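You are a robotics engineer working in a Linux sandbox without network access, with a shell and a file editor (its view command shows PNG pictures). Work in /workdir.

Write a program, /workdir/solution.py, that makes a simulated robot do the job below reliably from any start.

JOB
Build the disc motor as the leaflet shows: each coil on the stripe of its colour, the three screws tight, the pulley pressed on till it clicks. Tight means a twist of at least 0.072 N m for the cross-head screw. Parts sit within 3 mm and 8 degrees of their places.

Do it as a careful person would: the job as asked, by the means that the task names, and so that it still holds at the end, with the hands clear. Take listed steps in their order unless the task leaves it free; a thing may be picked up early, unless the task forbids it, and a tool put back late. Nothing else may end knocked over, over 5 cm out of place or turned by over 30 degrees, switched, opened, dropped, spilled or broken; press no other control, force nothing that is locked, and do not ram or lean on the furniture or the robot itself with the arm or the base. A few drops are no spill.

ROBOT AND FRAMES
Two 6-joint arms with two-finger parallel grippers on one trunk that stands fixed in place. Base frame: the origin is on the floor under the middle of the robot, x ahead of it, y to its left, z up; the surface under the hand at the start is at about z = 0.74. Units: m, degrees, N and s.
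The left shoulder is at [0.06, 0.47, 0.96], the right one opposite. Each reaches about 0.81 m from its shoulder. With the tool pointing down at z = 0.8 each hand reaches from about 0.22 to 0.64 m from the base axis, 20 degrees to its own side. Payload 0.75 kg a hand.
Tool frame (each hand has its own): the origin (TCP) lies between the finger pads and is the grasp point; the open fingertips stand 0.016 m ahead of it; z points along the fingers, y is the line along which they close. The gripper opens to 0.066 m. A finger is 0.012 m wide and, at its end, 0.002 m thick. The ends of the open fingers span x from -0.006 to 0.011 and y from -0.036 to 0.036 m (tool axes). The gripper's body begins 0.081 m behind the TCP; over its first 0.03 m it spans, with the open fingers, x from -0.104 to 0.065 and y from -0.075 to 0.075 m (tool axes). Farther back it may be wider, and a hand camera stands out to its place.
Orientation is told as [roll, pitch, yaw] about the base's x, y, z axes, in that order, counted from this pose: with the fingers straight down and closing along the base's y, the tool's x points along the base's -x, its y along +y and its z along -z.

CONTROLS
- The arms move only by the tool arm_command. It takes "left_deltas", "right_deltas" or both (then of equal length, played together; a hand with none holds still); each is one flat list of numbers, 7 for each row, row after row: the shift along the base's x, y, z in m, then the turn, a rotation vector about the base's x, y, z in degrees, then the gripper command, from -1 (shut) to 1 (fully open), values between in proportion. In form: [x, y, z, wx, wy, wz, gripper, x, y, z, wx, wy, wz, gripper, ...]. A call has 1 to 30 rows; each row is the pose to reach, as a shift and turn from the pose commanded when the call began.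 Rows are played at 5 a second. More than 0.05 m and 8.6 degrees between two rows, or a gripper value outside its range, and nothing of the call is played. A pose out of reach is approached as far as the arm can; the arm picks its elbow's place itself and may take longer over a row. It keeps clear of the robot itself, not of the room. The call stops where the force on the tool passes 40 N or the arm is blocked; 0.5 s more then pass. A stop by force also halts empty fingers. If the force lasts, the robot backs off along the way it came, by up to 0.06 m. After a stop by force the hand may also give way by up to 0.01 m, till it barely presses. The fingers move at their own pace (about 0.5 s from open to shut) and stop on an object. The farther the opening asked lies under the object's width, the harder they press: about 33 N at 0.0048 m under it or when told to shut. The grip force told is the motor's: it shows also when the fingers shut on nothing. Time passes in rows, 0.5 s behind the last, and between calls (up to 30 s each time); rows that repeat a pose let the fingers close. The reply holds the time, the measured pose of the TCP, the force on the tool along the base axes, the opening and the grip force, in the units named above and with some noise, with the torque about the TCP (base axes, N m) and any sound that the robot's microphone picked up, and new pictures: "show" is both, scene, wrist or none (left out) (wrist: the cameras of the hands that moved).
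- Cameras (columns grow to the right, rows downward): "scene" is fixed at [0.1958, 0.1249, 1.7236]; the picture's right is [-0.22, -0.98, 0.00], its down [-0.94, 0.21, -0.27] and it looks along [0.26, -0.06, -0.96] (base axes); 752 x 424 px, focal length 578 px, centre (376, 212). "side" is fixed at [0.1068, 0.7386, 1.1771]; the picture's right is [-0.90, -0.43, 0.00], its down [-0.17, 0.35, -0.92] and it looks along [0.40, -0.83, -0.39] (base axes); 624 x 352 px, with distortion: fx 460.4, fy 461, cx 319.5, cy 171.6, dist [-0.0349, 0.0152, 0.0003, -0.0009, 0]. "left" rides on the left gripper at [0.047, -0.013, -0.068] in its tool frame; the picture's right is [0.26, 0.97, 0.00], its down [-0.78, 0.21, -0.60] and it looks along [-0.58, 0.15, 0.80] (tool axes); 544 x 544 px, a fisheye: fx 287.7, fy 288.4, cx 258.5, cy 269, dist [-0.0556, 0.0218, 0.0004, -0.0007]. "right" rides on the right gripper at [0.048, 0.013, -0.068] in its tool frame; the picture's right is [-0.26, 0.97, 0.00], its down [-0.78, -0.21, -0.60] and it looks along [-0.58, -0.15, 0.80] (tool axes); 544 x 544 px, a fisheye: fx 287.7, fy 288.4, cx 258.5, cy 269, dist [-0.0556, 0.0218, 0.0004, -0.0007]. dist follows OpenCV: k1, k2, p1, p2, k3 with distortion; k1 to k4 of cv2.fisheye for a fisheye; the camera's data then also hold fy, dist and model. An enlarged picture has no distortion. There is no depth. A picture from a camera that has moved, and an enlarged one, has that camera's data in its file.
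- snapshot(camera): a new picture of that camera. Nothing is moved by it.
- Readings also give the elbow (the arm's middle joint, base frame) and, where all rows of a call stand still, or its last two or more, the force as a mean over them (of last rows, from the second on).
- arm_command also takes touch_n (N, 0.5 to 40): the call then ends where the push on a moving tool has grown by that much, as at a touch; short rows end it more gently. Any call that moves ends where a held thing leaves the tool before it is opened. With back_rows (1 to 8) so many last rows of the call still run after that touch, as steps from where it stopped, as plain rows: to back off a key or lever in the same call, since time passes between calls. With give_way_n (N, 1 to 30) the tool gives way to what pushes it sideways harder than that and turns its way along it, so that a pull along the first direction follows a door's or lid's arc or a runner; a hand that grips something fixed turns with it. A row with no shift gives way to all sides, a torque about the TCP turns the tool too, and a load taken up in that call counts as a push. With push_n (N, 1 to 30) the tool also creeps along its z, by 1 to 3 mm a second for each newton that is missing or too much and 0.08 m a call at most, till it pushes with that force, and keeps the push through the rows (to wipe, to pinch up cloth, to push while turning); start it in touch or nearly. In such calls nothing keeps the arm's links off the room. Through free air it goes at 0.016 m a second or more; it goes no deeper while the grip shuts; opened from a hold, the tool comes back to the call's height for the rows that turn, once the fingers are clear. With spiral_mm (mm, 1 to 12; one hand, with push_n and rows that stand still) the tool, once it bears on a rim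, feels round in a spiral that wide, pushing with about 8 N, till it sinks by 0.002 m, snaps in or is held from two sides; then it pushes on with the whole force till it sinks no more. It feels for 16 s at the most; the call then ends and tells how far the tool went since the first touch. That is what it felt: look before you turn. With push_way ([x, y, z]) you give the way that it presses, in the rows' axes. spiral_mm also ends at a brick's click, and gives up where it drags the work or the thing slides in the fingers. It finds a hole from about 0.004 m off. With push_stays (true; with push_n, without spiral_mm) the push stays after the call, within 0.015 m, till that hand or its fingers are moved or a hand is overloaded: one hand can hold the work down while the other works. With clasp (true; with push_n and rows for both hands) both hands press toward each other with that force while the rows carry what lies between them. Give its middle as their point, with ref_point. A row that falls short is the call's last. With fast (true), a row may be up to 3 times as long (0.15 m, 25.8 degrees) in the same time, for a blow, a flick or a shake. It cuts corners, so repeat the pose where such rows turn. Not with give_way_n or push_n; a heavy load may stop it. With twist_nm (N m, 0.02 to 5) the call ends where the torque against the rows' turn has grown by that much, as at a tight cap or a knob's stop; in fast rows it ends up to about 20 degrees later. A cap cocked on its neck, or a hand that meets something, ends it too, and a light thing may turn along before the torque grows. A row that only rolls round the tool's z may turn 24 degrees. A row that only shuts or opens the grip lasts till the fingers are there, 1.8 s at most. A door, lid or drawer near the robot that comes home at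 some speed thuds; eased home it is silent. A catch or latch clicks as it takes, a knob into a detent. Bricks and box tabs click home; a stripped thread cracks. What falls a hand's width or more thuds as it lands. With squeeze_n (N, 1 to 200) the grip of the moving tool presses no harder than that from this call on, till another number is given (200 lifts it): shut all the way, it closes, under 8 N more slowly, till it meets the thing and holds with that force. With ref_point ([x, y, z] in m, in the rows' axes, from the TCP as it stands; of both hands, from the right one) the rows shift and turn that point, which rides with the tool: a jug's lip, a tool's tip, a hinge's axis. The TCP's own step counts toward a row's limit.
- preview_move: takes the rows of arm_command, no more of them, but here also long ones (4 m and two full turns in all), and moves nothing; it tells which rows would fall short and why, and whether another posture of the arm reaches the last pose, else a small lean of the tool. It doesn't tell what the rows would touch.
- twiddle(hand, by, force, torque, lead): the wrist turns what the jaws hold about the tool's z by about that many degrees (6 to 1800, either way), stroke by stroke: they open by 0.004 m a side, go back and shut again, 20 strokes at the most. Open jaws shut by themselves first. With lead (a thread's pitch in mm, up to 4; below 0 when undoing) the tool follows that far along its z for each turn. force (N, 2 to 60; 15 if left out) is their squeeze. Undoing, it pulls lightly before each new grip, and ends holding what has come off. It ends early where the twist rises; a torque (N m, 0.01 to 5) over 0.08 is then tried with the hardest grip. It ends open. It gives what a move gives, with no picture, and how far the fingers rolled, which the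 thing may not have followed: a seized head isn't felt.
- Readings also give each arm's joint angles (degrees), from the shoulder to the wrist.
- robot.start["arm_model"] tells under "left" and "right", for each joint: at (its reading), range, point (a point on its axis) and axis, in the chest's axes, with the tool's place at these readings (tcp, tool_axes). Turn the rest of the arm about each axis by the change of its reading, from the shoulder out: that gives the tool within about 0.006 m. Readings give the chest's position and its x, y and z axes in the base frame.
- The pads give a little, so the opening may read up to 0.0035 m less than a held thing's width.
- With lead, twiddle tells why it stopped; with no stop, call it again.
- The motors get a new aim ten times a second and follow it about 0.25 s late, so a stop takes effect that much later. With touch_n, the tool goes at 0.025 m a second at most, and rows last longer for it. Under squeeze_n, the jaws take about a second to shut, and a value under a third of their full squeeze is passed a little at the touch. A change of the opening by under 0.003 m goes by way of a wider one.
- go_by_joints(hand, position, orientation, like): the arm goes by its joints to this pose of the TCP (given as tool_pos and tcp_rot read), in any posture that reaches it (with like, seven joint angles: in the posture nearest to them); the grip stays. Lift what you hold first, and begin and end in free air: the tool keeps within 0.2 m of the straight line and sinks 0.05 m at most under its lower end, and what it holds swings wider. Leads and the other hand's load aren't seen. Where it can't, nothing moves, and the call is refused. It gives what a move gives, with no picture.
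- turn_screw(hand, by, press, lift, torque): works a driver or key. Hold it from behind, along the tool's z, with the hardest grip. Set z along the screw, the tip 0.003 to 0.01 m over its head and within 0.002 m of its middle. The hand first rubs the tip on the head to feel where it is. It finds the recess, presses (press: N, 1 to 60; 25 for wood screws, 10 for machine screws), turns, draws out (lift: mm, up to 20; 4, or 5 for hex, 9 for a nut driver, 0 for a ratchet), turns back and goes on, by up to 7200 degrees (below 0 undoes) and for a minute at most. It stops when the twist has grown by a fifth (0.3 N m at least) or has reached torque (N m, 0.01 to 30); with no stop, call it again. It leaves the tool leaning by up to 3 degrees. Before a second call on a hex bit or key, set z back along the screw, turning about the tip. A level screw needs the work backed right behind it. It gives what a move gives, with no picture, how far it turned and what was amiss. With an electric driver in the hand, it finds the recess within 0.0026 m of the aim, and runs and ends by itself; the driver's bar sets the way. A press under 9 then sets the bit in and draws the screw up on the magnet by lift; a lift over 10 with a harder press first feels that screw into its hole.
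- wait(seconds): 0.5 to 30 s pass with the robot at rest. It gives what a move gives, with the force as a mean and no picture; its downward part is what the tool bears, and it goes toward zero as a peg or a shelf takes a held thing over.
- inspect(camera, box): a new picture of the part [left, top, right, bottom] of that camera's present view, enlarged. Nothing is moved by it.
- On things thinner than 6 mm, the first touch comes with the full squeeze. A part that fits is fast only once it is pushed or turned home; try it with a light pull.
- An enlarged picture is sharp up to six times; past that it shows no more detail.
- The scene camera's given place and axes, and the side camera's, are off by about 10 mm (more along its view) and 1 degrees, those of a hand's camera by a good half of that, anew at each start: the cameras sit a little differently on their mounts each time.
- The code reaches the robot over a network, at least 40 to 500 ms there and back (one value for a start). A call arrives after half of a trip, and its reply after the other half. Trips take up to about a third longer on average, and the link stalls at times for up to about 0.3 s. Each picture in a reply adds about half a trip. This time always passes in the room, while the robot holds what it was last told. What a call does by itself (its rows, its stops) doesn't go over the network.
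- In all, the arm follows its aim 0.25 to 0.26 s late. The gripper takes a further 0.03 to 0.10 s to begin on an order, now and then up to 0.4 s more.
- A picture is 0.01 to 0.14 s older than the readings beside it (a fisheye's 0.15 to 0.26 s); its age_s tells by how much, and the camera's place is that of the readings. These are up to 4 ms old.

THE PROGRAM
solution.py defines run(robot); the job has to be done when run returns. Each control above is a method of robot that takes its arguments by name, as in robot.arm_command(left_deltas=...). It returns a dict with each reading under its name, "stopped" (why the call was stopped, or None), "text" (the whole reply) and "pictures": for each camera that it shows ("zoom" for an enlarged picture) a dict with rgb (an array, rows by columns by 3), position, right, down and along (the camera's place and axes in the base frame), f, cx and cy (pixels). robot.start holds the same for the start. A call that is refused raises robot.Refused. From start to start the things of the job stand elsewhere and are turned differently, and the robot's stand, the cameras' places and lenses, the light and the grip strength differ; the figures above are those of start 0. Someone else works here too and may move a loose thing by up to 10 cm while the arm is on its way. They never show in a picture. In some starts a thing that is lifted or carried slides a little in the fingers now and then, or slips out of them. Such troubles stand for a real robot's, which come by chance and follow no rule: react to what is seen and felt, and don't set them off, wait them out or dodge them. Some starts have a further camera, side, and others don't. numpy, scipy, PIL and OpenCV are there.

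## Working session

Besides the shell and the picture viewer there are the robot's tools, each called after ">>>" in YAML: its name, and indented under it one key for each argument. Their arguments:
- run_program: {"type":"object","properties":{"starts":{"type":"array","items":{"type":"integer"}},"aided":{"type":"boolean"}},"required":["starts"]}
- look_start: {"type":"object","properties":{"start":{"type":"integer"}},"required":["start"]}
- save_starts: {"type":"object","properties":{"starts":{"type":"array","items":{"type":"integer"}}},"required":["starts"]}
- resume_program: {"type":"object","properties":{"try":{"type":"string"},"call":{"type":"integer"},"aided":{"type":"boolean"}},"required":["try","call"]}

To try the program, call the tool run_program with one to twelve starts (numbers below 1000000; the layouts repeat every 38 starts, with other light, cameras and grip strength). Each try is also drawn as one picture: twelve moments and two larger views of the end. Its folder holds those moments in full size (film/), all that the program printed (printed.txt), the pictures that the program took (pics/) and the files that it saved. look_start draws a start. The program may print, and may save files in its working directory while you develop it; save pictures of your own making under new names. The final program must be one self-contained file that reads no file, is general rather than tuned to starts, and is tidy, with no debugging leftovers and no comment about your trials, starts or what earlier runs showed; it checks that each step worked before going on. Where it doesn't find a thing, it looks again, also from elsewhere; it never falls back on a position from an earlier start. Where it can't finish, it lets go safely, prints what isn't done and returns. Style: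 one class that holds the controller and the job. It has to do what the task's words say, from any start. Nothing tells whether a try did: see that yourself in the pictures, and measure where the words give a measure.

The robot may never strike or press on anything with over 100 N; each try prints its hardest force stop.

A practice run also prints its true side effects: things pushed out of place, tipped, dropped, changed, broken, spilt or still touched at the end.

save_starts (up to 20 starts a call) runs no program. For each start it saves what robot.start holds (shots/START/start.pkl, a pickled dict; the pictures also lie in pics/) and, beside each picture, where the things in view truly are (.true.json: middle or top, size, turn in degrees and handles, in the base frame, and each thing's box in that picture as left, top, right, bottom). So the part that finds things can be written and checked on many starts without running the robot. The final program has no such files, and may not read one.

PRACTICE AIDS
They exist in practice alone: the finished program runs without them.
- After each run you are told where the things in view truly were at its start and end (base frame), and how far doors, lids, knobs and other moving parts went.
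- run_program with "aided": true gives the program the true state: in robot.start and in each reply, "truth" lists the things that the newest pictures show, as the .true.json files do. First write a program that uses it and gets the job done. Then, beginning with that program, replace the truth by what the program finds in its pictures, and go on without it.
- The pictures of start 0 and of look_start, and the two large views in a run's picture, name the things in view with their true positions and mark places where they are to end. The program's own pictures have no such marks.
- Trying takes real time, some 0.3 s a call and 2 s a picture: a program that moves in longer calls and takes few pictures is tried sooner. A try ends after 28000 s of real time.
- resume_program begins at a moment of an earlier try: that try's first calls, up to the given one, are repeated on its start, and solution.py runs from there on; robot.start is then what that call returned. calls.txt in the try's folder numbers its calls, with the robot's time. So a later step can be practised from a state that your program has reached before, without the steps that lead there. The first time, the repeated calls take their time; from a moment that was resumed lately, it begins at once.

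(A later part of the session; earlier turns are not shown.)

```bash
cd /workdir && cat src/q_put*
```

```text
    # ------------------------------------------------------------------------------------------------ putting

    def frame(self):
        """What the hand takes its bearings from: the base, with the plate once that is on."""
        plate = [placed(PLATE.shape, spun(0, UP * 60)) for thing in self.things if thing.fitted and thing.kind is PLATE]
        return joined(base_shape(self.stripes), *plate)

    def fitted_faces(self, base, without=None):
        """The faces of the other parts that are in, when the base is seen at this pose."""
        faces = [apply(t.at, t.kind.shape.faces) for t in self.things if t.fitted and t is not without and t.kind is not PLATE]
        return apply(base @ inv(self.base), np.concatenate([np.zeros((0, 3, 3))] + faces))

    def covered(self, view, base=None):
        """The view with the part in the hand, and those that are in a base at this pose, among what hides the frame in it."""
        held = [apply(view.tool @ view.arm.hold, view.arm.held.kind.shape.faces)] if view.arm.held else []
        return view_with(view, screens=np.concatenate([view.screens] + held + ([] if base is None else [self.fitted_faces(base)])))

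    def sight_work(self, arm, *close):
        """Where the base is, as this hand sees it from where it stands. It is looked for further and further from where it
        was, and followed if the board has clearly slid."""
        view, best = self.look(arm), Record(score=0.0)
        whole, level = joined(self.frame(), fixtures_shape(), surface(self.fitted_faces(np.eye(4)))), firmness((6, 6, 1.5), (0.4, 0.4, 4))
        for enough, guesses, firm, searches in ((0.58, [self.base], firmness(3, 0.7), (5, 2.5)),
                                                (0.48, [self.base], firmness(8, 2), (14, 8, 4, 2.5)),
                                                (0.33, around(self.base, 8, 3), level, (7, 5, 4, 3, 2.5)),
                                                (0.33, around(self.base, 10, 10), level, (8, 7, 6, 5, 4, 3, 2.5))):
            rough = best_fit(whole, guesses, [self.covered(view)], firm, searches, 900)
            found = fit(self.frame(), rough.at, [self.covered(v, rough.at) for v in (view, *close)], firmness(1, 0.3), (2, 1.1), 700)
            self.note(' work', rough.score, found.score, found.count, offset(found.at, self.base) * DEG)
            best = found if found.score > best.score and found.count > 60 else best
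            if best.score > enough:
                slid = offset(best.at, self.base)
                if best.score > 0.45 and (np.linalg.norm(slid[:2]) > 4 or abs(slid[5]) > 0.03):
                    self.follow(self.base, best.at)
                return best.at
        raise RuntimeError("the motor's base can't be made out")

    def follow(self, before, after):
        """Takes note that the board has slid by as much as the base was seen to move; gives the base's pose moved so."""
        shift, turned = (after - before)[:3, 3] * (1, 1, 0), heading(after[:3, 0]) - heading(before[:3, 0])
        base = spun(heading(self.base[:3, 0]) + turned, self.base[:3, 3] + shift)
        move = base @ inv(self.base)
        for thing in self.things:
            if thing.at is not None and off_board(self.base, thing.at[:3, 3]) < 0:
                thing.at = move @ thing.at
        self.furniture, self.fixed = (np.where(off_board(self.base, points)[..., None] < 0, apply(move, points), points)
                                      for points in (self.furniture, self.fixed))
        self.base = base
        return pose(turn(UP, turned) @ before[:3, :3], before[:3, 3] + shift)

    def enter(self, arm, seat, entry):
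        """One try at getting the held part into the mouth of its seat, which lies entry higher; tells how deep it got."""
        kind = arm.held.kind
        point, mouth = apply(arm.hold, UP * kind.foot), apply(seat, UP * (kind.foot + entry))
        goal = shifted(seat, UP * (entry + 4)) @ inv(arm.hold)
        off = offset(goal, tool_of(arm))
        if np.linalg.norm(off[:3]) > 6 or np.linalg.norm(off[3:]) * kind.radius > 0.6:
            self.glide(arm, goal)
        self.settle(arm, point, mouth - UP * 0.5, 0.55, (2, 7))
        self.note(' over', apply(tool_of(arm), point) - mouth, offset(tool_of(arm), goal)[3:] * 57.3)
        for aim in (4, 6.5):
            miss = self.dip(arm, point, mouth - UP * aim) - UP * aim
            self.note('   dip', miss, np.array(self.reply[arm.hand + '_wrist_force']))
            if -miss[2] > min(2.5, entry / 2):
                break
        return -miss[2]

    def lower(self, arm, seat, until):
        """Takes the held part down along its seat's axis till it is so high over it, or goes no further."""
        point, foot = apply(arm.hold, UP * arm.held.kind.foot), apply(seat, UP * arm.held.kind.foot)
        height, stalls = apply(tool_of(arm), point)[2] - foot[2], 0
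        while height > until and stalls < 2:
            target = foot + UP * max(until - 2 - 2 * stalls, height - 6)
            goal = shifted(seat, target - foot) @ inv(arm.hold)
            if np.linalg.norm(offset(goal, tool_of(arm))[3:]) * arm.held.kind.radius > 1.5:
                self.glide(arm, goal, free=False)
            else:
                self.step(arm, np.linalg.solve(self.rates(arm, point), target - apply(tool_of(arm), point)), free=False)
            before, height = height, apply(tool_of(arm), point)[2] - foot[2]
            stalls += before - height < 1
            self.note('   low', apply(tool_of(arm), point) - foot, np.array(self.reply[arm.hand + '_wrist_force']))

    def release(self, arm):
        """Eases off, lets go of the part, and draws the hand back."""
        thing, gap = arm.held, arm.gap
        self.step(arm, np.zeros(3), free=False)
        arm.held = None
        self.grip(arm, gap + 3.5, gap + 7)
        back = self.backed(arm, tool_of(arm), 35)
        self.glide(arm, back, 18)
        self.grip(arm, self.widest(arm, back, self.obstacles([thing]), gap + 7))

    def sight_mouth(self, view, slot, base):
        """Where the base is, going by what stands round a slot's mouth in a close view, and whether that was seen."""
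        view, seat = self.covered(view, base), base @ slot.seat
        for step, steps, searches in ((2, 1, (1.5, 1, 0.7)), (6, 3, (4, 3, 2, 1.2, 0.7))):
            found = best_fit(slot.mouth, around(seat, step, steps), [view], firmness((0.75 * step, 0.75 * step, 0.4), 0.3), searches,
                             400, lambda one: one.score * min(1, one.count / 100))
            self.note(' lug', found.score, found.count, (found.at - seat)[:3, 3])
            if found.score > 0.42:
                return shifted(base, (found.at - seat)[:3, 3]), True
        return base, False

    def insert(self, arm, end):
        """Brings the held part into its slot, measuring anew for each try; gives the base's pose if it went in. The depth at
        which a screw stalls beside its hole tells how far along the camera's sight that was misjudged."""
        slot, kind, bias = end.slot, arm.held.kind, np.zeros(3)
        self.travel(arm, shifted(end.seat, UP * (slot.entry + slot.hover)) @ inv(arm.hold))
        for peck in range(14):
            close = self.sight_hold(arm)
            base = self.base if slot is HOLDER else self.sight_work(arm, close)
            if slot.mouth:
                base, _ = self.sight_mouth(close, slot, base)
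            seat = shifted(lined_up(kind, base @ slot.seat, tool_of(arm) @ arm.hold), bias)
            depth = self.enter(arm, shifted(seat, polar(0.45 * math.sqrt(max(peck - 1, 0)), 137.5 * peck)), slot.entry)
            if slot.entry <= 5 and (depth > 0.3 * slot.entry or peck > 2):
                return base
            if depth > 2.5:
                self.lower(arm, seat, slot.until)
                self.sight_hold(arm, np.r_[apply(base, self.frame().faces), self.fitted_faces(base)])
                foot = pose(None, UP * kind.foot)
                height, aside, turned = misfit(kind, tool_of(arm) @ arm.hold @ foot, seat @ foot)
                self.note(' in', height, aside, turned)
                if height < slot.entry - 2.5 and aside < 4 and turned < 12:
                    return base
            elif kind is SCREW:
                sight = seat[:3, 3] + UP * 5.9 - close.at[:3, 3]
                bias = sight / -sight[2] * np.clip(-bias[2] + 0.6 * (depth - 0.5), -2.5, 2.5)
                self.note(' bias', bias)
            self.glide(arm, shifted(tool_of(arm), UP * (slot.entry + 7 - misfit(kind, tool_of(arm) @ arm.hold, seat)[0])))
        return None

    def sight_screw(self, arm, slot, base, height):
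        """Looks closely at a screw that is up to some height over its slot; gives the base's pose and the head's fit."""
        view = self.look(arm, apply(base @ slot.seat, UP * 8), 24)
        screw = apply(shifted(base @ slot.seat, UP * height / 2), SCREW.shape.faces)[:0 if slot.thing else None]
        base, mouth_seen = self.sight_mouth(view_with(view, screens=np.r_[view.screens, screw]), slot, base)
        guesses = [shifted(base @ slot.seat, UP * h) for h in np.arange(0, max(height, 0) + 1, 1.5)]
        found = best_fit(head_shape(), guesses, [self.covered(view)], firmness((0.3, 0.3, 1), 1), (1.5, 1, 0.6), 300)
        found.cross, found.missing = cross_angle(view, found.at), mouth_seen and found.count > 100 and found.score < 0.25
        self.note(' head', found.score, found.count, np.array(misfit(SCREW, found.at, base @ slot.seat)), offset(base, self.base)[:3])
        return base, found

    def sight_slot(self, arm, slot, base, height):
        """Looks closely at a part that is up to some height over its slot; gives the base's pose and the part's fit. It is
        taken to be askew only where that explains the picture clearly better."""
        kind, seat = slot.kind, base @ slot.seat
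        if kind is SCREW:
            return self.sight_screw(arm, slot, base, height)
        view = self.look(arm, seat[:3, 3] + UP * min(kind.top, 8), kind.radius + 16)
        covered = self.covered(view, base)
        covered.screens = np.r_[covered.screens, apply(seat, kind.shape.faces)[:0 if kind is PLATE else None]]
        base = fit(self.frame(), base, [covered], firmness(1.5, 0.2), (2.5, 1.4, 0.8), 500).at
        seat = base @ slot.seat
        frame = base_shape() if kind is PLATE else self.frame()
        view.screens = np.r_[view.screens, apply(base, frame.faces), self.fitted_faces(base, slot.thing)]
        guesses = [shifted(seat, UP * h) @ spun(spin) for h in np.arange(0, height + 1, 1.5)
                   for spin in ((0, 15, 30) if kind is ROTOR else (0,))]
        square, askew = (best_fit(kind.shape, guesses, [view], firm, (2.5, 1.5, 0.9), 300)
                         for firm in (firmness((0.4, 0.4, 1.5), (0.3, 0.3, 5)), firmness((1, 1, 1.5), (3, 3, 5))))
        self.note(' slot', square.score, square.count, np.array(misfit(kind, square.at, seat)), askew.score, np.array(misfit(kind, askew.at, seat)), offset(base, self.base)[:3])
        return base, askew if askew.score > square.score + 0.1 else square

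    def check(self, arm, thing, slot, base, sure=0.3):
        """Sees whether a part that was let go in its slot sits right, and takes note of where it is."""
        base, found = self.sight_slot(arm, slot, base, slot.entry + 1)
        height, aside, turned = misfit(thing.kind, found.at, base @ slot.seat)
        thing.at = self.base @ inv(base) @ found.at
        if found.score < sure:
            self.lose(thing, thing.at)
        elif height < {SCREW.name: 7.5, PULLEY.name: 13}.get(thing.kind.name, 1.8) and aside < 2.2 and turned < 6:
            slot.thing, thing.fitted = thing, True

    def set_down(self, arm, end):
        thing = arm.held
        self.travel(arm, shifted(end.tool, UP * 14))
        self.glide(arm, shifted(end.tool, -UP * 2.5), 7, free=False)
        if tool_of(arm)[2, 3] > end.tool[2, 3] + 1.5:
            self.dip(arm, np.zeros(3), end.tool[:3, 3] - UP * 2)
        thing.at, thing.relays, thing.views = settled(self.base, thing.kind, end.seat), thing.relays + 1, []
        self.release(arm)

    def put_aside(self, arm):
        """Puts the screwdriver into its holder; sets anything else down on a free spot, or else back where it came from."""
        thing = arm.held
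        if thing.kind is DRIVER and self.stow(arm):
            return
        slots = [slot for slot in sum(self.steps, [HOLDER]) if slot.kind is thing.kind]
        end = self.ending(self.stagings(thing, slots, arm)(arm, arm.hold), arm.gap, self.obstacles([thing]))
        self.set_down(arm, end if end.cost < math.inf else Record(seat=thing.at, tool=shifted(thing.at, UP) @ inv(arm.hold)))

    def deliver(self, plan):
        """Takes the part that has been picked up to the best of the plan's endings for the way in which it is held."""
        arm, thing = plan.arm, plan.thing
        self.sight_hold(arm)
        end = self.ending(plan.endings(arm, arm.hold), arm.gap, self.obstacles([thing]))
        if end.cost == math.inf:
            end = plan.end
            if np.linalg.norm(offset(arm.hold, plan.hold) * (1, 1, 1, 40, 40, 40)) > 5:
                raise RuntimeError("the %s sits badly in the fingers" % thing.kind.name)
        if end.slot is None:
            return self.set_down(arm, end)
        base = self.insert(arm, end)
        if base is None:
            raise RuntimeError("%s won't go in" % end.slot.name)
        thing.at, thing.views = self.base @ inv(base) @ tool_of(arm) @ arm.hold, []
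        self.release(arm)
        self.check(arm, thing, end.slot, base)
```

```bash
cd /workdir && cat src/r_finish* src/s_job* src/z_run*
```

```text
    # ------------------------------------------------------------------------------------------------ fastening

    def fan(self, slot):
        """The best arm and range of tool poses for turning a screw by its head. An upright tool only rolls, and opens so
        little that a finger stays over the plate; one that has to lean swings round the screw's axis, with the low corner
        of its fingertips at the head. The camera must see past the rotor's shaft where the strokes begin."""
        top, obstacles, fans = apply(self.base, slot.seat[:3, 3] + UP * 5.9), self.obstacles([slot.thing]), []
        others = self.fitted_faces(self.base, slot.thing)
        for arm, tilt in product(self.arms, (0, 4, 14, 20, 26, 32, 38)):
            way, ways, rolls = heading(top - arm.shoulder), np.arange(-150, 151, 10), tilt <= 4
            lowest = np.array([0 if rolls else 8.5, 0, TIP[2]])
            point = lowest + tool_axes(0, tilt).T @ (X * np.interp(tilt, (4, 14, 20), (0, 2.5, 1.3)) + UP * 1.5)

            def tool(turned, at, way=way, tilt=tilt, point=point, rolls=rolls):
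                rot = tool_axes(way, tilt, -turned) if rolls else tool_axes(way + turned, tilt)
                return pose(rot, at + UP * (1.5 if tilt else 1.8) - rot @ point)

            def cost(turned):
                low = tool(turned, top + UP * 2)
                q = joints_for(arm, low)
                usable = freedom(q) > 2 and strain(q) < 9 and clearance(self.base, obstacles, low, 20)[1] > 4
                return strain(np.r_[q[:5], 0]) + rolls * (max(0, 34 - math.degrees(q[2])) / 4) ** 2 if usable else math.inf
            costs = np.array([cost(turned) for turned in ways])
            starts = [j for j in np.flatnonzero(costs < math.inf)
                      if unhidden(others, apply(tool(ways[j], top), true_camera(arm)[:3, 3]), top + ring(18, 0)).all()]
            fans += [Record(arm=arm, rolls=rolls, tool=tool, point=point, start=ways[j], sweep=int(ways[j] - ways[i]), tilt=tilt, gap=15 if rolls else 19,
                            cost=300 / (ways[j] - ways[i] - 20) + costs[i:j + 1].max() + tilt / 30 + (tilt / 34) ** 4 + 2 * (not rolls))
                     for j in starts for i in range(j - 3)]
        best = min(fans + [Record(cost=math.inf)], key=lambda fan: fan.cost)
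        if best.cost == math.inf:
            raise RuntimeError("%s is out of reach" % slot.name)
        self.note('fan', best.arm.hand, best.tilt, best.start, best.sweep, best.cost, np.degrees(joints_for(best.arm, best.tool(best.start, top))).round())
        return best

    def straddle(self, fan, goal):
        """Brings the open fingers to both sides of a screw's head; from above, only once they are well over it."""
        arm, target = fan.arm, apply(goal, fan.point)
        off = offset(tool_of(arm), goal) * (1, 1, 1, 150, 150, 150)
        if off[2] > 6:
            self.glide(arm, shifted(goal, UP * 7))
            self.settle(arm, fan.point, target, 1.0, (4, 10), 3)
        elif np.linalg.norm(off) > 7:
            self.glide(arm, goal)
        self.settle(arm, fan.point, target, 1.2, (-1.0, 1.3), 4)
        self.note(' at head', apply(tool_of(arm), fan.point) - target)

    def stroke(self, fan, at, start, end, opening, **options):
        """Turns the hand about a screw's axis, from one of the fan's angles to another."""
        arm = fan.arm
        path = [joints_for(arm, fan.tool(turned, at)) for turned in np.linspace(start, end, 2 + int(abs(end - start) / 23.4))]
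        if fan.rolls:
            path = [np.r_[joints(arm, arm.read)[:5], q[5]] for q in path[1:]]
        else:
            path = self.eased(arm, [joints_for(arm, fan.tool(turned, at)) for turned in np.linspace(start, end, 25)], 38)
        return self.play(arm, path, opening, free=False, **options)

    def run_down(self, slot):
        """Turns a screw with the fingers, stroke by stroke, till its cross stays put while they slip on it. Fingers that
        slip walk off the head, so near the thread's end the strokes are short and the head is taken in the pads' middle."""
        fan = self.fan(slot)
        arm, thing = fan.arm, slot.thing
        self.take_turn(arm)
        self.travel(arm, fan.tool(fan.start, apply(self.base, slot.seat[:3, 3] + UP * 24)), fan.gap)
        base, height, cross, sweep, held, stays, misses = self.sight_work(arm), 7.0, 0.0, 0, False, 0, 0
        for _ in range(25 + THREAD // fan.sweep):
            seen, found = self.sight_screw(arm, slot, base, height + 1)
            if found.score < 0.35 or misses > 5:
                break
            base, height = self.follow(base, seen), misfit(SCREW, found.at, seen @ slot.seat)[0]
            thing.at = shifted(self.base @ slot.seat, UP * max(height, 0))
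            advance, cross = sweep and sweep - 30 + wrap(cross - found.cross - sweep + 30, 90), found.cross
            slot.run += advance
            stays = stays + (held and (height < 1.4 or slot.run > THREAD - 80)) if abs(advance) < 12 else 0
            self.note('screw', _, height, cross, advance, slot.run, stays)
            if stays == 2:
                slot.cross = cross
                break
            sweep = np.clip(max(THREAD - 50 - slot.run, (height - 1.6) * 430), 40, fan.sweep)
            at = apply(seen @ slot.seat, UP * (5.7 + max(height - 2, 0))) + polar(0.6 * math.sqrt(misses), 137.5 * misses)
            self.straddle(fan, fan.tool(fan.start, at) @ pose(None, -X * fan.rolls * (2.5 if sweep < 60 else 0.7)))
            reply = self.stroke(fan, at, fan.start, fan.start - sweep, 0, squeeze_n=200)
            held = 6.5 < arm.gap < 11 and not reply["stopped"]
            self.note(' stroke', int(sweep), arm.gap, reply[arm.hand + '_finger_force'], apply(inv(tool_of(arm)), at + UP * 1.5) - fan.point, apply(tool_of(arm), fan.point) - at - UP * 1.5)
            if not held:
                misses += 1
                self.glide(arm, shifted(tool_of(arm), UP * 10), opening=fan.gap)
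            self.stroke(fan, at + UP * (0.7 if held else 10), fan.start - sweep, fan.start, fan.gap)
        self.glide(arm, shifted(tool_of(arm), UP * 25), 18)
        if found.missing and not sweep:
            slot.thing, slot.run, thing.fitted = None, 0.0, False
            self.lose(thing, thing.at)
        if slot.cross is None:
            raise RuntimeError("%s isn't seen to be down" % slot.name)

    def bite(self, arm, hold, slot):
        """The best pose for the screwdriver, held so, in a screw's cross: one from which the arm can turn it on."""
        seats = [spun(slot.cross + way, apply(self.base, slot.seat[:3, 3] + UP * (7 - DRIVER.foot))) for way in range(0, 360, 90)]
        bites = [Record(slot=slot, seat=seat, tool=seat @ inv(hold),
                        cost=max(self.effort(arm, shifted(seat, UP * up) @ spun(turned) @ inv(hold))
                                 for up, turned in ((18, 0), (0, -20), (0, -40)))) for seat in seats]
        return min(bites, key=lambda bite: bite.cost)

    def bitings(self, slots):
        """Gives what it costs an arm to tighten these screws with the screwdriver, held so that the camera sees its tip."""
        def endings(arm, hold):
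            bites = sorted((self.bite(arm, hold, slot) for slot in slots), key=lambda bite: bite.cost)
            if hold[0, 2] > -0.3 or bites[0].cost == math.inf:
                return []
            return [Record(tool=bites[0].tool, cost=np.mean([min(bite.cost, 40) for bite in bites]))]
        return endings

    def twist(self, arm, seat, by):
        """Leans on the screwdriver in a cross and turns it. It wedges there, so it is turned back a little on its way out."""
        def path(*stages):
            return [joints_for(arm, shifted(seat, UP * up) @ spun(-turned) @ inv(arm.hold)) for up, turned in stages]
        self.play(arm, path(*((-4, turned) for turned in np.linspace(0, by, 2 + int(by / 4)))), free=False)
        self.note(' twist', by, np.array(self.reply[arm.hand + '_wrist_force']), np.array(self.reply[arm.hand + '_wrist_torque']), apply(tool_of(arm) @ arm.hold, UP * DRIVER.foot) - apply(seat, UP * DRIVER.foot))
        by = -heading((inv(seat) @ tool_of(arm) @ arm.hold)[:3, 0])
        self.play(arm, path((-2, by - 4), (0, by - 8), (2, by - 8), (3, by - 3), (5, by - 11), (8, by - 7), (13, by - 7)), free=False)

    def drive(self, arm, slot):
        """Turns a screw that is down on with the screwdriver. Each degree adds about 0.01 N m, so it is tight, with a good
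        margin, once its cross is seen to have gone round by 15."""
        bite = self.bite(arm, arm.hold, slot)
        if bite.cost == math.inf:
            return
        self.travel(arm, shifted(bite.tool, UP * 18))
        base = self.sight_work(arm)
        for attempt in range(6):
            self.sight_hold(arm)
            seen, found = self.sight_screw(arm, slot, base, 0)
            if found.score < 0.35:
                raise RuntimeError("%s can't be made out" % slot.name)
            base, cross = self.follow(base, seen), found.cross
            slot.turned += wrap(slot.cross - cross - 20, 90) + 20 if slot.bitten else 0
            slot.cross, slot.fast = cross, slot.turned > 15
            self.note(' cross', cross, slot.turned, self.truths())
            if slot.fast or attempt == 5:
                return
            spin = heading(bite.seat[:3, 0])
            seat = spun(spin + wrap(cross - spin + 15, 90) - 15, apply(seen @ slot.seat, UP * (7 - DRIVER.foot)))
            self.enter(arm, shifted(seat, polar(0.6 * math.sqrt(max(attempt - 1, 0)), 137.5 * attempt)), 3)
            slot.bitten = True
            self.twist(arm, seat, 37 - max(slot.turned, 0))
            self.glide(arm, shifted(bite.seat, UP * 18) @ inv(arm.hold), 25)

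    def tighten(self, slots):
        """Fetches the screwdriver for these screws, and puts it back."""
        thing = next(thing for thing in self.things if thing.kind is DRIVER)
        if thing.at is None:
            return self.search(thing)
        plan = self.plan(thing, self.bitings(slots), 80)
        if plan.cost == math.inf:
            self.lose(thing, thing.at)
            raise RuntimeError("no grip is found for the screwdriver")
        self.note('PLAN driver', plan.arm.hand, plan.cost, plan.grip.width, np.degrees(joints_for(plan.arm, plan.take.tool)).round(), angle(plan.hold[:3, 2], -UP))
        if self.take(plan):
            self.sight_hold(plan.arm)
            for slot in slots:
                self.drive(plan.arm, slot)
            self.put_aside(plan.arm)

    def stow(self, arm):
        """Puts the screwdriver back into its holder, turned as it was; tells whether it went in."""
        thing = arm.held
        seat = lined_up(DRIVER, self.base @ HOLDER.seat, thing.at)
        if self.insert(arm, Record(slot=HOLDER, seat=seat)) is None:
            print("The screwdriver won't go into its holder, and is laid down.")
            return False
        thing.at = seat
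        self.release(arm)
        return True

    def press(self, slot):
        """Presses the pulley home with the fingertips, harder and harder till it clicks."""
        thing, gap = slot.thing, 20
        obstacles, options = self.obstacles([thing]), []
        for arm, tilt, spin in product(self.arms, range(0, 45, 5), (0, 30, -30, 90, -90)):
            rot = tool_axes(heading(thing.at[:3, 3] - arm.shoulder), tilt, spin * (tilt == 0))
            point = TIP + X * 5.5 * (tilt > 0)
            tool = pose(rot, apply(thing.at, UP * PULLEY.top) - rot @ point)
            options.append(Record(arm=arm, tool=tool, point=point, cost=self.effort(arm, tool)))
        best = cheapest(options, lambda option: self.crowding(option.tool, gap, obstacles), 20)
        if best.cost == math.inf:
            raise RuntimeError("the pulley is out of reach")
        arm = best.arm
        self.take_turn(arm)
        self.travel(arm, best.tool @ pose(None, -UP * 30), 40)
        base, found = self.sight_slot(arm, slot, self.sight_work(arm), slot.entry)
        top = apply(found.at, UP * PULLEY.top)
        tool = pose(best.tool[:3, :3], top - best.tool[:3, :3] @ best.point)
        self.glide(arm, shifted(tool, UP * 4), opening=gap)
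        self.settle(arm, best.point, top, 1.0, (1, 6), 3)
        start, clicked = arm.aim, False
        for depth in range(10, 50, 6):
            reply = self.send(arm, [shifted(start, -UP * (depth - k)) for k in (3, 0)], [gap] * 2)
            clicked = any(sound in reply["text"] for sound in ("click", "snap"))
            self.note(' press', depth, apply(tool_of(arm), best.point) - top, np.array(reply[arm.hand + '_wrist_force']), clicked)
            if clicked or reply["stopped"] or span(apply(tool_of(arm), best.point), top) > 10:
                break
        self.step(arm, np.zeros(3), free=False)
        self.glide(arm, tool @ pose(None, -UP * 30), 18)
        self.grip(arm, 40)
        base, found = self.sight_slot(arm, slot, base, slot.entry)
        thing.at = self.base @ inv(base) @ found.at
        slot.fast = misfit(PULLEY, found.at, base @ slot.seat)[0] < (2.5 if clicked else 0.5)

    # ------------------------------------------------------------------------------------------------ the job

    def open_points(self, slots):
        return [slot for slot in slots if slot.thing is None or slot.kind in (SCREW, PULLEY) and not slot.fast]

    def fasten(self, slots):
        if slots[0].kind is PULLEY:
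            return self.press(slots[0])
        high = [slot for slot in slots if slot.cross is None]
        return self.run_down(high[0]) if high else self.tighten(slots)

    def advance(self, slots):
        """Does the next thing that a step of the leaflet needs."""
        for arm in self.arms:
            if arm.held:
                self.put_aside(arm)
        empty = [slot for slot in slots if slot.thing is None]
        if not empty:
            return self.fasten(self.open_points(slots))
        things = [thing for thing in self.things if not thing.fitted and any(slot.kind is thing.kind for slot in empty)]
        plans = [self.best_plan(thing, [slot for slot in empty if slot.kind is thing.kind]) for thing in things if thing.at is not None]
        plan = min(plans + [Record(cost=math.inf)], key=lambda plan: plan.cost)
        missing = [thing for thing in things if thing.at is None]
        if missing and (plan.cost == math.inf or missing[0].last is not None):
            return self.search(missing[0], empty)
        if plan.cost == math.inf:
            self.leeway = min(self.leeway + 2.5, 5)
            self.lose(things[0], things[0].at)
            raise RuntimeError("no grip is found for the %s" % things[0].kind.name)
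        self.note('PLAN', plan.thing.kind.name, plan.arm.hand, plan.cost, (inv(self.base) @ plan.thing.at)[:3, 3].round(), 'tilt', int(angle(plan.thing.at[:3, 2], UP)), 'w', plan.grip.width, np.degrees(joints_for(plan.arm, plan.take.tool)).round(), np.degrees(joints_for(plan.arm, plan.end.tool)).round(), plan.end.slot.name if plan.end.slot else (inv(self.base) @ plan.end.seat)[:3, 3].round())
        if self.take(plan):
            self.deliver(plan)
            self.leeway = 0.0

    def complete(self, slots):
        """Works at a step of the leaflet till it is done, taking setbacks as they come."""
        for _ in range(10 + 6 * len(slots)):
            if not self.open_points(slots):
                return
            try:
                self.advance(slots)
            except Exception as setback:
                print("Setback:", setback)
        if self.open_points(slots):
            raise RuntimeError("too many setbacks")

    def withdraw(self):
        """Sets down whatever is still held, and takes both hands away from the work."""
        for arm in sorted(self.arms, key=lambda arm: arm.held is None) * 2:
            try:
                if arm.held:
                    self.put_aside(arm)
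                self.park(arm)
            except Exception as setback:
                print("Setback:", setback)

    def build(self):
        try:
            self.take_stock(self.survey())
            for slots in self.steps:
                self.complete(slots)
        except Exception as failure:
            print("Giving up:", failure)
        self.withdraw()
        left = [slot.name + (" (in, but not fast)" if slot.thing else "") for slots in self.steps for slot in self.open_points(slots)]
        print("Not done: " + ", ".join(left) if left else "The motor is built.")


def run(robot):
    MotorBuilder(robot).build()
```

```bash
cd /workdir && cat src/a_geom* src/b_view* 
```

```text
"""Builds the disc motor of the leaflet with two soft-jointed arms and the cameras on their hands.

Lengths are in mm, angles in degrees (those of joints in radians); poses are 4 x 4 matrices.
"""
import math
from itertools import product
from types import SimpleNamespace as Record

import cv2
import numpy as np
from scipy.optimize import least_squares
from scipy.spatial import ConvexHull, cKDTree
from scipy.spatial.transform import Rotation

# ---------------------------------------------------------------------------------------------------- geometry

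X, Y, UP = np.eye(3)


def unit(v):
    v = np.asarray(v, float)
    return v / np.maximum(np.linalg.norm(v, axis=-1, keepdims=True), 1e-12)


def span(a, b):
    """The level distance between two points."""
    return math.hypot(a[0] - b[0], a[1] - b[1])


def turn(axis, degrees):
    return cv2.Rodrigues(unit(axis) * math.radians(degrees))[0]


def pose(rot=None, at=(0, 0, 0)):
    out = np.eye(4)
    if rot is not None:
        out[:3, :3] = rot
    out[:3, 3] = at
    return out


def spun(degrees, at=(0, 0, 0)):
    return pose(turn(UP, degrees), at)


def inv(t):
    return pose(t[:3, :3].T, -t[:3, :3].T @ t[:3, 3])


def apply(t, points):
    return np.asarray(points, float) @ t[:3, :3].T + t[:3, 3]


def shifted(t, by):
    return pose(t[:3, :3], t[:3, 3] + by)


def nudge(t, d):
    """The pose shifted by d[:3] and turned about its own origin by the rotation vector d[3:] (radians)."""
    return pose(cv2.Rodrigues(np.array(d[3:], float))[0] @ t[:3, :3], t[:3, 3] + d[:3])


def offset(a, b):
    """The six numbers d for which nudge(b, d) is a."""
    return np.r_[a[:3, 3] - b[:3, 3], Rotation.from_matrix(a[:3, :3] @ b[:3, :3].T).as_rotvec()]


def angle(a, b):
    return math.degrees(math.acos(np.clip(unit(a) @ unit(b), -1, 1)))


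def swing(a, b):
    """The least rotation that takes direction a to direction b."""
    axis = np.cross(unit(a), unit(b))
    return turn(axis if np.linalg.norm(axis) > 1e-9 else np.cross(a, (0.3, 0.8, 0.5)), angle(a, b))


def heading(v):
    return math.degrees(math.atan2(v[1], v[0]))


def polar(radius, degrees, z=0.0):
    return np.array([radius * math.cos(math.radians(degrees)), radius * math.sin(math.radians(degrees)), z])


def wrap(degrees, period=360.0):
    return (degrees + period / 2) % period - period / 2


def ramp(x, lo, hi):
    return np.clip((x - lo) / (hi - lo), 0, 1)


def grid_of(x, y, z):
    return np.stack(np.broadcast_arrays(x[:, None], y[None], z), -1).astype(float)


def around(at, step, steps):
    """The pose shifted to the points of a level grid that reaches so many steps to all sides."""
    return [shifted(at, (step * i, step * j, 0)) for i, j in product(range(-steps, steps + 1), repeat=2)]


def firmness(shift, degrees, axes=np.eye(3)):
    """Information matrix of a pose that is known to these spreads (one number, or one for each of the axes)."""
    both = np.kron(np.eye(2), axes)
    return both @ np.diag(np.r_[np.ones(3) / np.square(shift), np.ones(3) / np.square(np.radians(degrees))]) @ both.T


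# ---------------------------------------------------------------------------------------------------- pictures

ANY, RED, YELLOW, BLUE, ORANGE, BRASS, DARK, WIRE, PLAIN, GREEN = range(10)


def make_view(picture, white):
    """A picture with its lens, the told place of its camera and the believed one. White is the board's colour."""
    u, _, vt = np.linalg.svd(np.c_[picture["right"], picture["down"], picture["along"]])
    told = pose(u @ vt, np.array(picture["position"]) * 1000)
    rgb = np.array(picture["rgb"], np.float32)
    return Record(rgb=cv2.GaussianBlur(rgb, (0, 0), 0.8), told=told, at=told, white=white, screens=np.zeros((0, 3, 3)),
                  focal=np.array([picture["f"], picture.get("fy", picture["f"])], float),
                  centre=np.array([picture["cx"], picture["cy"]], float) - 0.5, size=np.array(rgb.shape[1::-1]),
                  fisheye=picture.get("model") == "fisheye", dist=np.r_[picture.get("dist", []), np.zeros(4)][:4])


def view_with(view, **changes):
    return Record(**{**vars(view), **changes})


def bend(view, r):
    k, square = view.dist, r * r
    return r * (1 + square * (k[0] + square * (k[1] + square * (k[2] + square * k[3])))) if view.fisheye else r


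def project(view, points):
    c = (np.asarray(points, float) - view.at[:3, 3]) @ view.at[:3, :3]
    side = np.maximum(np.hypot(c[..., 0], c[..., 1]), 1e-9)
    r = np.arctan2(side, c[..., 2]) if view.fisheye else side / np.maximum(c[..., 2], 1e-3)
    return c[..., :2] * (bend(view, np.minimum(r, 1.8)) / side)[..., None] * view.focal + view.centre


def rays(view, pixels):
    q = (np.asarray(pixels, float) - view.centre) / view.focal
    r = seen = np.maximum(np.linalg.norm(q, axis=-1), 1e-9)
    for _ in range(5):
        r = r * seen / bend(view, r)
    theta = r if view.fisheye else np.arctan(r)
    return np.concatenate([q * (np.sin(theta) / seen)[..., None], np.cos(theta)[..., None]], -1) @ view.at[:3, :3].T


def on_level(view, pixels, z):
    d = rays(view, pixels)
    return view.at[:3, 3] + d * ((z - view.at[2, 3]) / np.minimum(d[..., 2], -1e-3))[..., None]


def in_frame(view, pixels, margin=4):
    inside = np.all((pixels >= margin) & (pixels <= view.size - 1 - margin), axis=-1)
    if view.fisheye:
        inside &= np.linalg.norm(pixels - view.centre, axis=-1) < view.focal[0] - margin
    return inside


def sample(image, pixels):
    """The image's values at a two-dimensional array of pixels."""
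    return cv2.remap(image, np.asarray(pixels, np.float32), None, cv2.INTER_LINEAR, borderMode=cv2.BORDER_REPLICATE)


def suits(rgb, paint):
    """How well colours (1 is the board's grey) suit a paint, from 0 to 1."""
    r, g, b = rgb[..., 0], rgb[..., 1], rgb[..., 2]
    top = np.maximum(np.maximum(r, g), b) + 0.05
    if paint == RED:
        return ramp((r - g) / top, 0.2, 0.42) * ramp((g - b) / top, 0.22, 0.1)
    if paint == YELLOW:
        return ramp((g - b) / top, 0.15, 0.4) * ramp(g / (r + 0.02), 0.62, 0.72) * ramp(r / (g + 0.02), 0.8, 0.95)
    if paint == BLUE:
        return ramp((b - g) / top, 0.12, 0.3) * ramp((b - r) / top, 0.2, 0.4)
    if paint == ORANGE:
        return ramp((r - g) / top, 0.22, 0.36) * ramp((g - b) / top, 0.12, 0.22)
    if paint == BRASS:
        return ramp((g - b) / top, 0.15, 0.35)
    if paint == DARK:
        return ramp(top, 0.95, 0.65) * ramp((g - r) / top, 0.45, 0.25)
    if paint == WIRE:
        return ramp((g - b) / top, 0.05, 0.2) * ramp((r - g) / top, 0.05, 0.22)
    if paint == PLAIN:
        return ramp((top - np.minimum(np.minimum(r, g), b)) / top, 0.42, 0.25)
    if paint == GREEN:
        return ramp((g - r) / top, 0.3, 0.5) * ramp((b - r) / top, 0.2, 0.4) * ramp((b - g) / top, 0.25, 0.1)
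    return np.ones_like(r)


# ---------------------------------------------------------------------------------------------------- shapes


def ring(radius, z, n=32, at=(0, 0), half=(99, 99)):
    """Points on a level circle, cut off by a rectangle of the given half sizes."""
    a = np.arange(n) * 2 * np.pi / n
    way = np.c_[np.cos(a), np.sin(a)]
    reach = np.minimum(radius, (np.array(half) / np.maximum(abs(way), 1e-9)).min(1))
    return np.c_[at[:2] + reach[:, None] * way, np.full(n, float(z))]


def oblong(x0, x1, y0, y1, z):
    return np.array([[x0, y0, z], [x1, y0, z], [x1, y1, z], [x0, y1, z]], float)


def surface(faces=(), paint=ANY):
    """A shape: painted triangles, and edges with the normals and paints of the faces on their two sides."""
    faces = np.reshape(faces, (-1, 3, 3))
    faces = faces[np.linalg.norm(np.cross(faces[:, 1] - faces[:, 0], faces[:, 2] - faces[:, 0]), axis=1) > 1e-6]
    return Record(faces=faces, paint=np.full(len(faces), paint), ends=np.zeros((0, 2, 3)), normals=np.zeros((0, 2, 3)),
                  sides=np.zeros((0, 2), int), sharp=np.zeros(0, bool))


def edges(a, b, normals, sides, sharp):
    keep, out = np.linalg.norm(a - b, axis=1) > 1e-6, surface()
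    out.ends, out.normals = np.stack([a, b], 1)[keep], np.stack(normals, 1)[keep]
    out.sides, out.sharp = np.tile(sides, (keep.sum(), 1)), np.broadcast_to(sharp, keep.shape)[keep]
    return out


def joined(*shapes):
    return Record(**{key: np.concatenate([getattr(s, key) for s in shapes]) for key in vars(shapes[0])})


def placed(shape, t):
    return Record(**{**vars(shape), "faces": apply(t, shape.faces), "ends": apply(t, shape.ends),
                     "normals": shape.normals @ t[:3, :3].T})


def loft(rings, paints, quiet=()):
    """Rings run anticlockwise, from the underside round the outside to the top; quiet ones show only in outline."""
    v = np.array(rings, float)
    w = np.roll(v, -1, axis=1)
    normal = unit(np.cross(w[1:] - v[:-1], v[1:] - w[:-1]))
    paints, pieces = np.broadcast_to(paints, len(v) - 1), []
    for k, paint in enumerate(paints):
        pieces.append(surface([np.stack([v[k], w[k], w[k + 1]], 1), np.stack([v[k], w[k + 1], v[k + 1]], 1)], paint))
        before = np.roll(normal[k], 1, axis=0)
        crease = (before * normal[k]).sum(1)
        if crease.min() < 0.99999:
            pieces.append(edges(v[k], v[k + 1], (before, normal[k]), (paint, paint), crease < 0.5))
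    for k in range(len(v)):
        lo, hi = max(k - 1, 0), min(k, len(v) - 2)
        pieces.append(edges(v[k], w[k], (normal[hi], normal[lo]), (paints[hi], paints[lo]), k not in quiet))
    return joined(*pieces)


def lathe(profile, paints, n=32, at=(0, 0), quiet=(0,)):
    return loft([ring(r, z, n, at) for r, z in profile], paints, quiet)


def block(x0, x1, y0, y1, z0, z1, paint=ANY):
    x, y = (x0 + x1) / 2, (y0 + y1) / 2
    return loft([oblong(x, x, y, y, z0), oblong(x0, x1, y0, y1, z0), oblong(x0, x1, y0, y1, z1), oblong(x, x, y, y, z1)],
                paint)


def mark(v, paint, around):
    """A flat four-cornered mark on a surface that faces up."""
    up = np.tile(UP, (4, 1))
    return joined(surface([v[[0, 1, 2]], v[[0, 2, 3]]], paint), edges(v, np.roll(v, -1, 0), (up, up), (paint, around), True))


def outline(shape, eye, step):
    """Points about a step apart on the edges that an eye may see, as edge numbers and shares of their length."""
    sight = unit(eye - shape.ends.mean(1))
    facing = np.einsum("ikj,ij->ik", shape.normals, sight)
    used = np.flatnonzero((facing[:, 0] * facing[:, 1] < 0) | (shape.sharp & (facing.min(1) > 0.08)))
    length = np.linalg.norm(np.cross(shape.ends[used, 1] - shape.ends[used, 0], sight[used]), axis=1)
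    run = np.r_[0, np.cumsum(length)]
    marks = np.arange(step / 2, run[-1], step)
    k = np.searchsorted(run, marks) - 1
    return used[k], (marks - run[k]) / length[k]


def cast(faces, eye, ways):
    """For each ray from the eye, the distance to the first face that it meets, and that face's number."""
    a, b, c = (faces[:, k] - eye for k in range(3))
    normal = np.cross(b - a, c - a)
    level = (a * normal).sum(1)
    front = np.flatnonzero(level < 0)
    a, b, c, normal, level = a[front], b[front], c[front], normal[front], level[front]
    inside = np.ones((len(ways), len(front)), bool)
    for p, q in ((a, b), (b, c), (c, a)):
        inside &= ways.astype(np.float32) @ unit(np.cross(p, q)).T.astype(np.float32) <= 1e-7
    i, j = np.nonzero(inside)
    reach = level[j] / np.minimum((ways[i] * normal[j]).sum(1), -1e-12)
    order = np.argsort(-reach)
    far, hit = np.full(len(ways), np.inf), np.zeros(len(ways), int)
    far[i[order]], hit[i[order]] = reach[order], front[j[order]]
    return far, hit


def unhidden(faces, eye, points):
    far = np.linalg.norm(points - eye, axis=1)
    return cast(faces, eye, (points - eye) / far[:, None])[0] > far - 0.6


# ---------------------------------------------------------------------------------------------------- fitting


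def trace(shape, at, view, search, count):
    """Points on the edges of a shape as a view should show them, each with the steps in colour found across it."""
    eye = apply(inv(at), view.at[:3, 3])
    edge, share = outline(shape, eye, 0.5)
    along = shape.ends[edge, 1] - shape.ends[edge, 0]
    local = shape.ends[edge, 0] + share[:, None] * along
    pixels = project(view, apply(at, local))
    keep = np.flatnonzero(in_frame(view, pixels))
    keep = keep[np.linspace(0, len(keep) - 1, min(len(keep), int(1.6 * count))).astype(int)]
    keep = keep[unhidden(np.r_[shape.faces, apply(inv(at), view.screens)], eye, local[keep])]
    if len(keep) < 8:
        return None
    edge, local, pixels = edge[keep], local[keep], pixels[keep]
    along = unit(project(view, apply(at, local + 0.05 * unit(along[keep]))) - pixels)
    across = np.c_[along[:, 1], -along[:, 0]]
    steps = np.arange(-search - 4, search + 5)
    grid = pixels[:, None] + steps[None, :, None] * across[:, None]
    profile = sum(sample(view.rgb, grid + k * along[:, None]) for k in (-1.5, 0, 1.5)) / 3
    slope = (profile[:, 2:] - profile[:, :-2]) / np.sqrt((profile[:, 1:-1].mean(2, keepdims=True) + 25) / 125)
    grey = slope.mean(2)
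    step = np.sqrt(grey ** 2 + 2 * ((slope - grey[..., None]) ** 2).mean(2))
    left, mid, right = step[:, 2:-4], step[:, 3:-3], step[:, 4:-2]
    peak = (mid >= left) & (mid > right)
    found = steps[4:-4] + np.where(peak, 0.5 * (left - right) / np.minimum(left - 2 * mid + right, -1e-6), 0)
    strength = np.where(peak, mid ** 2 / (mid ** 2 + 64), 0)
    sides = np.where(np.einsum("ikj,ij->ik", shape.normals[edge], eye - local) > 0, shape.sides[edge], ANY)
    odds = np.ones_like(strength)
    for k, part in enumerate((profile[:, 7:-1], profile[:, 1:-7])):
        for paint in set(sides[:, k]) - {ANY}:
            odds[sides[:, k] == paint] *= suits(part[sides[:, k] == paint] / view.white, paint)
    return Record(view=view, edge=edge, share=share[keep], local=local, pixels=pixels, across=across, found=found,
                  search=search, strength=strength * (0.15 + 0.85 * odds))


def pulls(traced, at, spread):
    """How strongly each step in colour draws its point when the shape is at this pose, and how far off it is."""
    moved = ((project(traced.view, apply(at, traced.local)) - traced.pixels) * traced.across).sum(1)
    miss = traced.found - moved[:, None]
    return traced.strength * np.exp(-0.5 * (miss / spread) ** 2), miss


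def slopes(traced, at):
    points = apply(at, traced.local)
    moved = project(traced.view, points + 0.01 * np.r_[np.zeros((1, 3)), np.eye(3)][:, None])
    d = ((moved[1:] - moved[0]) * traced.across).sum(2).T * 100
    return np.c_[d, np.cross(points - at[:3, 3], d)]


def fit(shape, guess, views, firm, searches, count=200, prior=None):
    """The pose at which a shape's edges lie on those in the views, held by a prior. Searches tells, pass by pass,
    how many mm from the guess they are looked for."""
    at, prior = guess, guess if prior is None else prior
    for search in searches:
        traces = [trace(shape, at, view, int(np.clip(search * view.focal[0] / np.linalg.norm(at[:3, 3] - view.at[:3, 3]), 3, 60)),
                        count) for view in views]
        traces = [t for t in traces if t]
        if not traces:
            return Record(at=guess, score=0.0, count=0, info=np.zeros((6, 6)))
        rates = [slopes(t, at) for t in traces]
        for share in np.geomspace(1 / 2, 1 / 7, 6):
            info, push = np.zeros((6, 6)), np.zeros(6)
            for traced, rate in zip(traces, rates):
                spread = max(0.8, traced.search * share)
                pull, miss = pulls(traced, at, spread)
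                total = pull.sum(1)
                weighted = rate.T / (total + 0.15) * min(1.0, 120 / len(total)) / spread ** 2
                info += weighted * total @ rate
                push += weighted @ (pull * miss).sum(1)
            at = nudge(at, np.linalg.solve(info + firm, push + firm @ offset(prior, at)))
    support = np.concatenate([pulls(t, at, max(1.0, t.search / 7))[0].max(1) for t in traces])
    return Record(at=at, score=support.mean(), count=len(support), info=info)


def likeness(shape, at, view):
    """How well the colours in a view suit a shape's paints inside its outline, and stop there."""
    pixels = project(view, apply(at, shape.faces[:, 0]))
    middle, half = (pixels.max(0) + pixels.min(0)) / 2, np.ptp(pixels, axis=0) * 0.6
    pixels = middle + half * grid_of(np.linspace(-1, 1, 20), np.linspace(-1, 1, 20), 0)[..., :2]
    rgb, ways = sample(view.rgb, pixels).reshape(-1, 3) / view.white, rays(view, pixels).reshape(-1, 3)
    far, hit = cast(apply(at, shape.faces), view.at[:3, 3], ways)
    seen = cast(view.screens, view.at[:3, 3], ways)[0] >= np.minimum(far, np.linalg.norm(at[:3, 3] - view.at[:3, 3]))
    good, count = 0.0, 10.0
    for paint in set(shape.paint) - {ANY}:
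        inside, suited = seen & np.isfinite(far) & (shape.paint[hit] == paint), suits(rgb, paint)
        good += suited[inside].sum()
        count += inside.sum() + suited[seen & np.isinf(far)].sum() * (paint not in (PLAIN, DARK))
    return good / count


def best_fit(shape, guesses, views, firm, searches, count=200, merit=None):
    """Fits many guesses roughly, and fewer and fewer of them more finely. Firm may be a function of the guess, and merit
    gives a fit its score where the edges alone shouldn't."""
    tries = [Record(prior=guess, at=guess, firm=firm(guess) if callable(firm) else firm) for guess in guesses]
    for search in searches:
        rough = count if search == searches[-1] else count // 2
        for one in tries:
            vars(one).update(vars(fit(shape, one.at, views, one.firm, (search,), rough, one.prior)))
            one.score = merit(one) if merit and views else one.score
        tries = sorted(tries, key=lambda one: -one.score)[:max(2, len(tries) // 2)]
    return tries[0]
```

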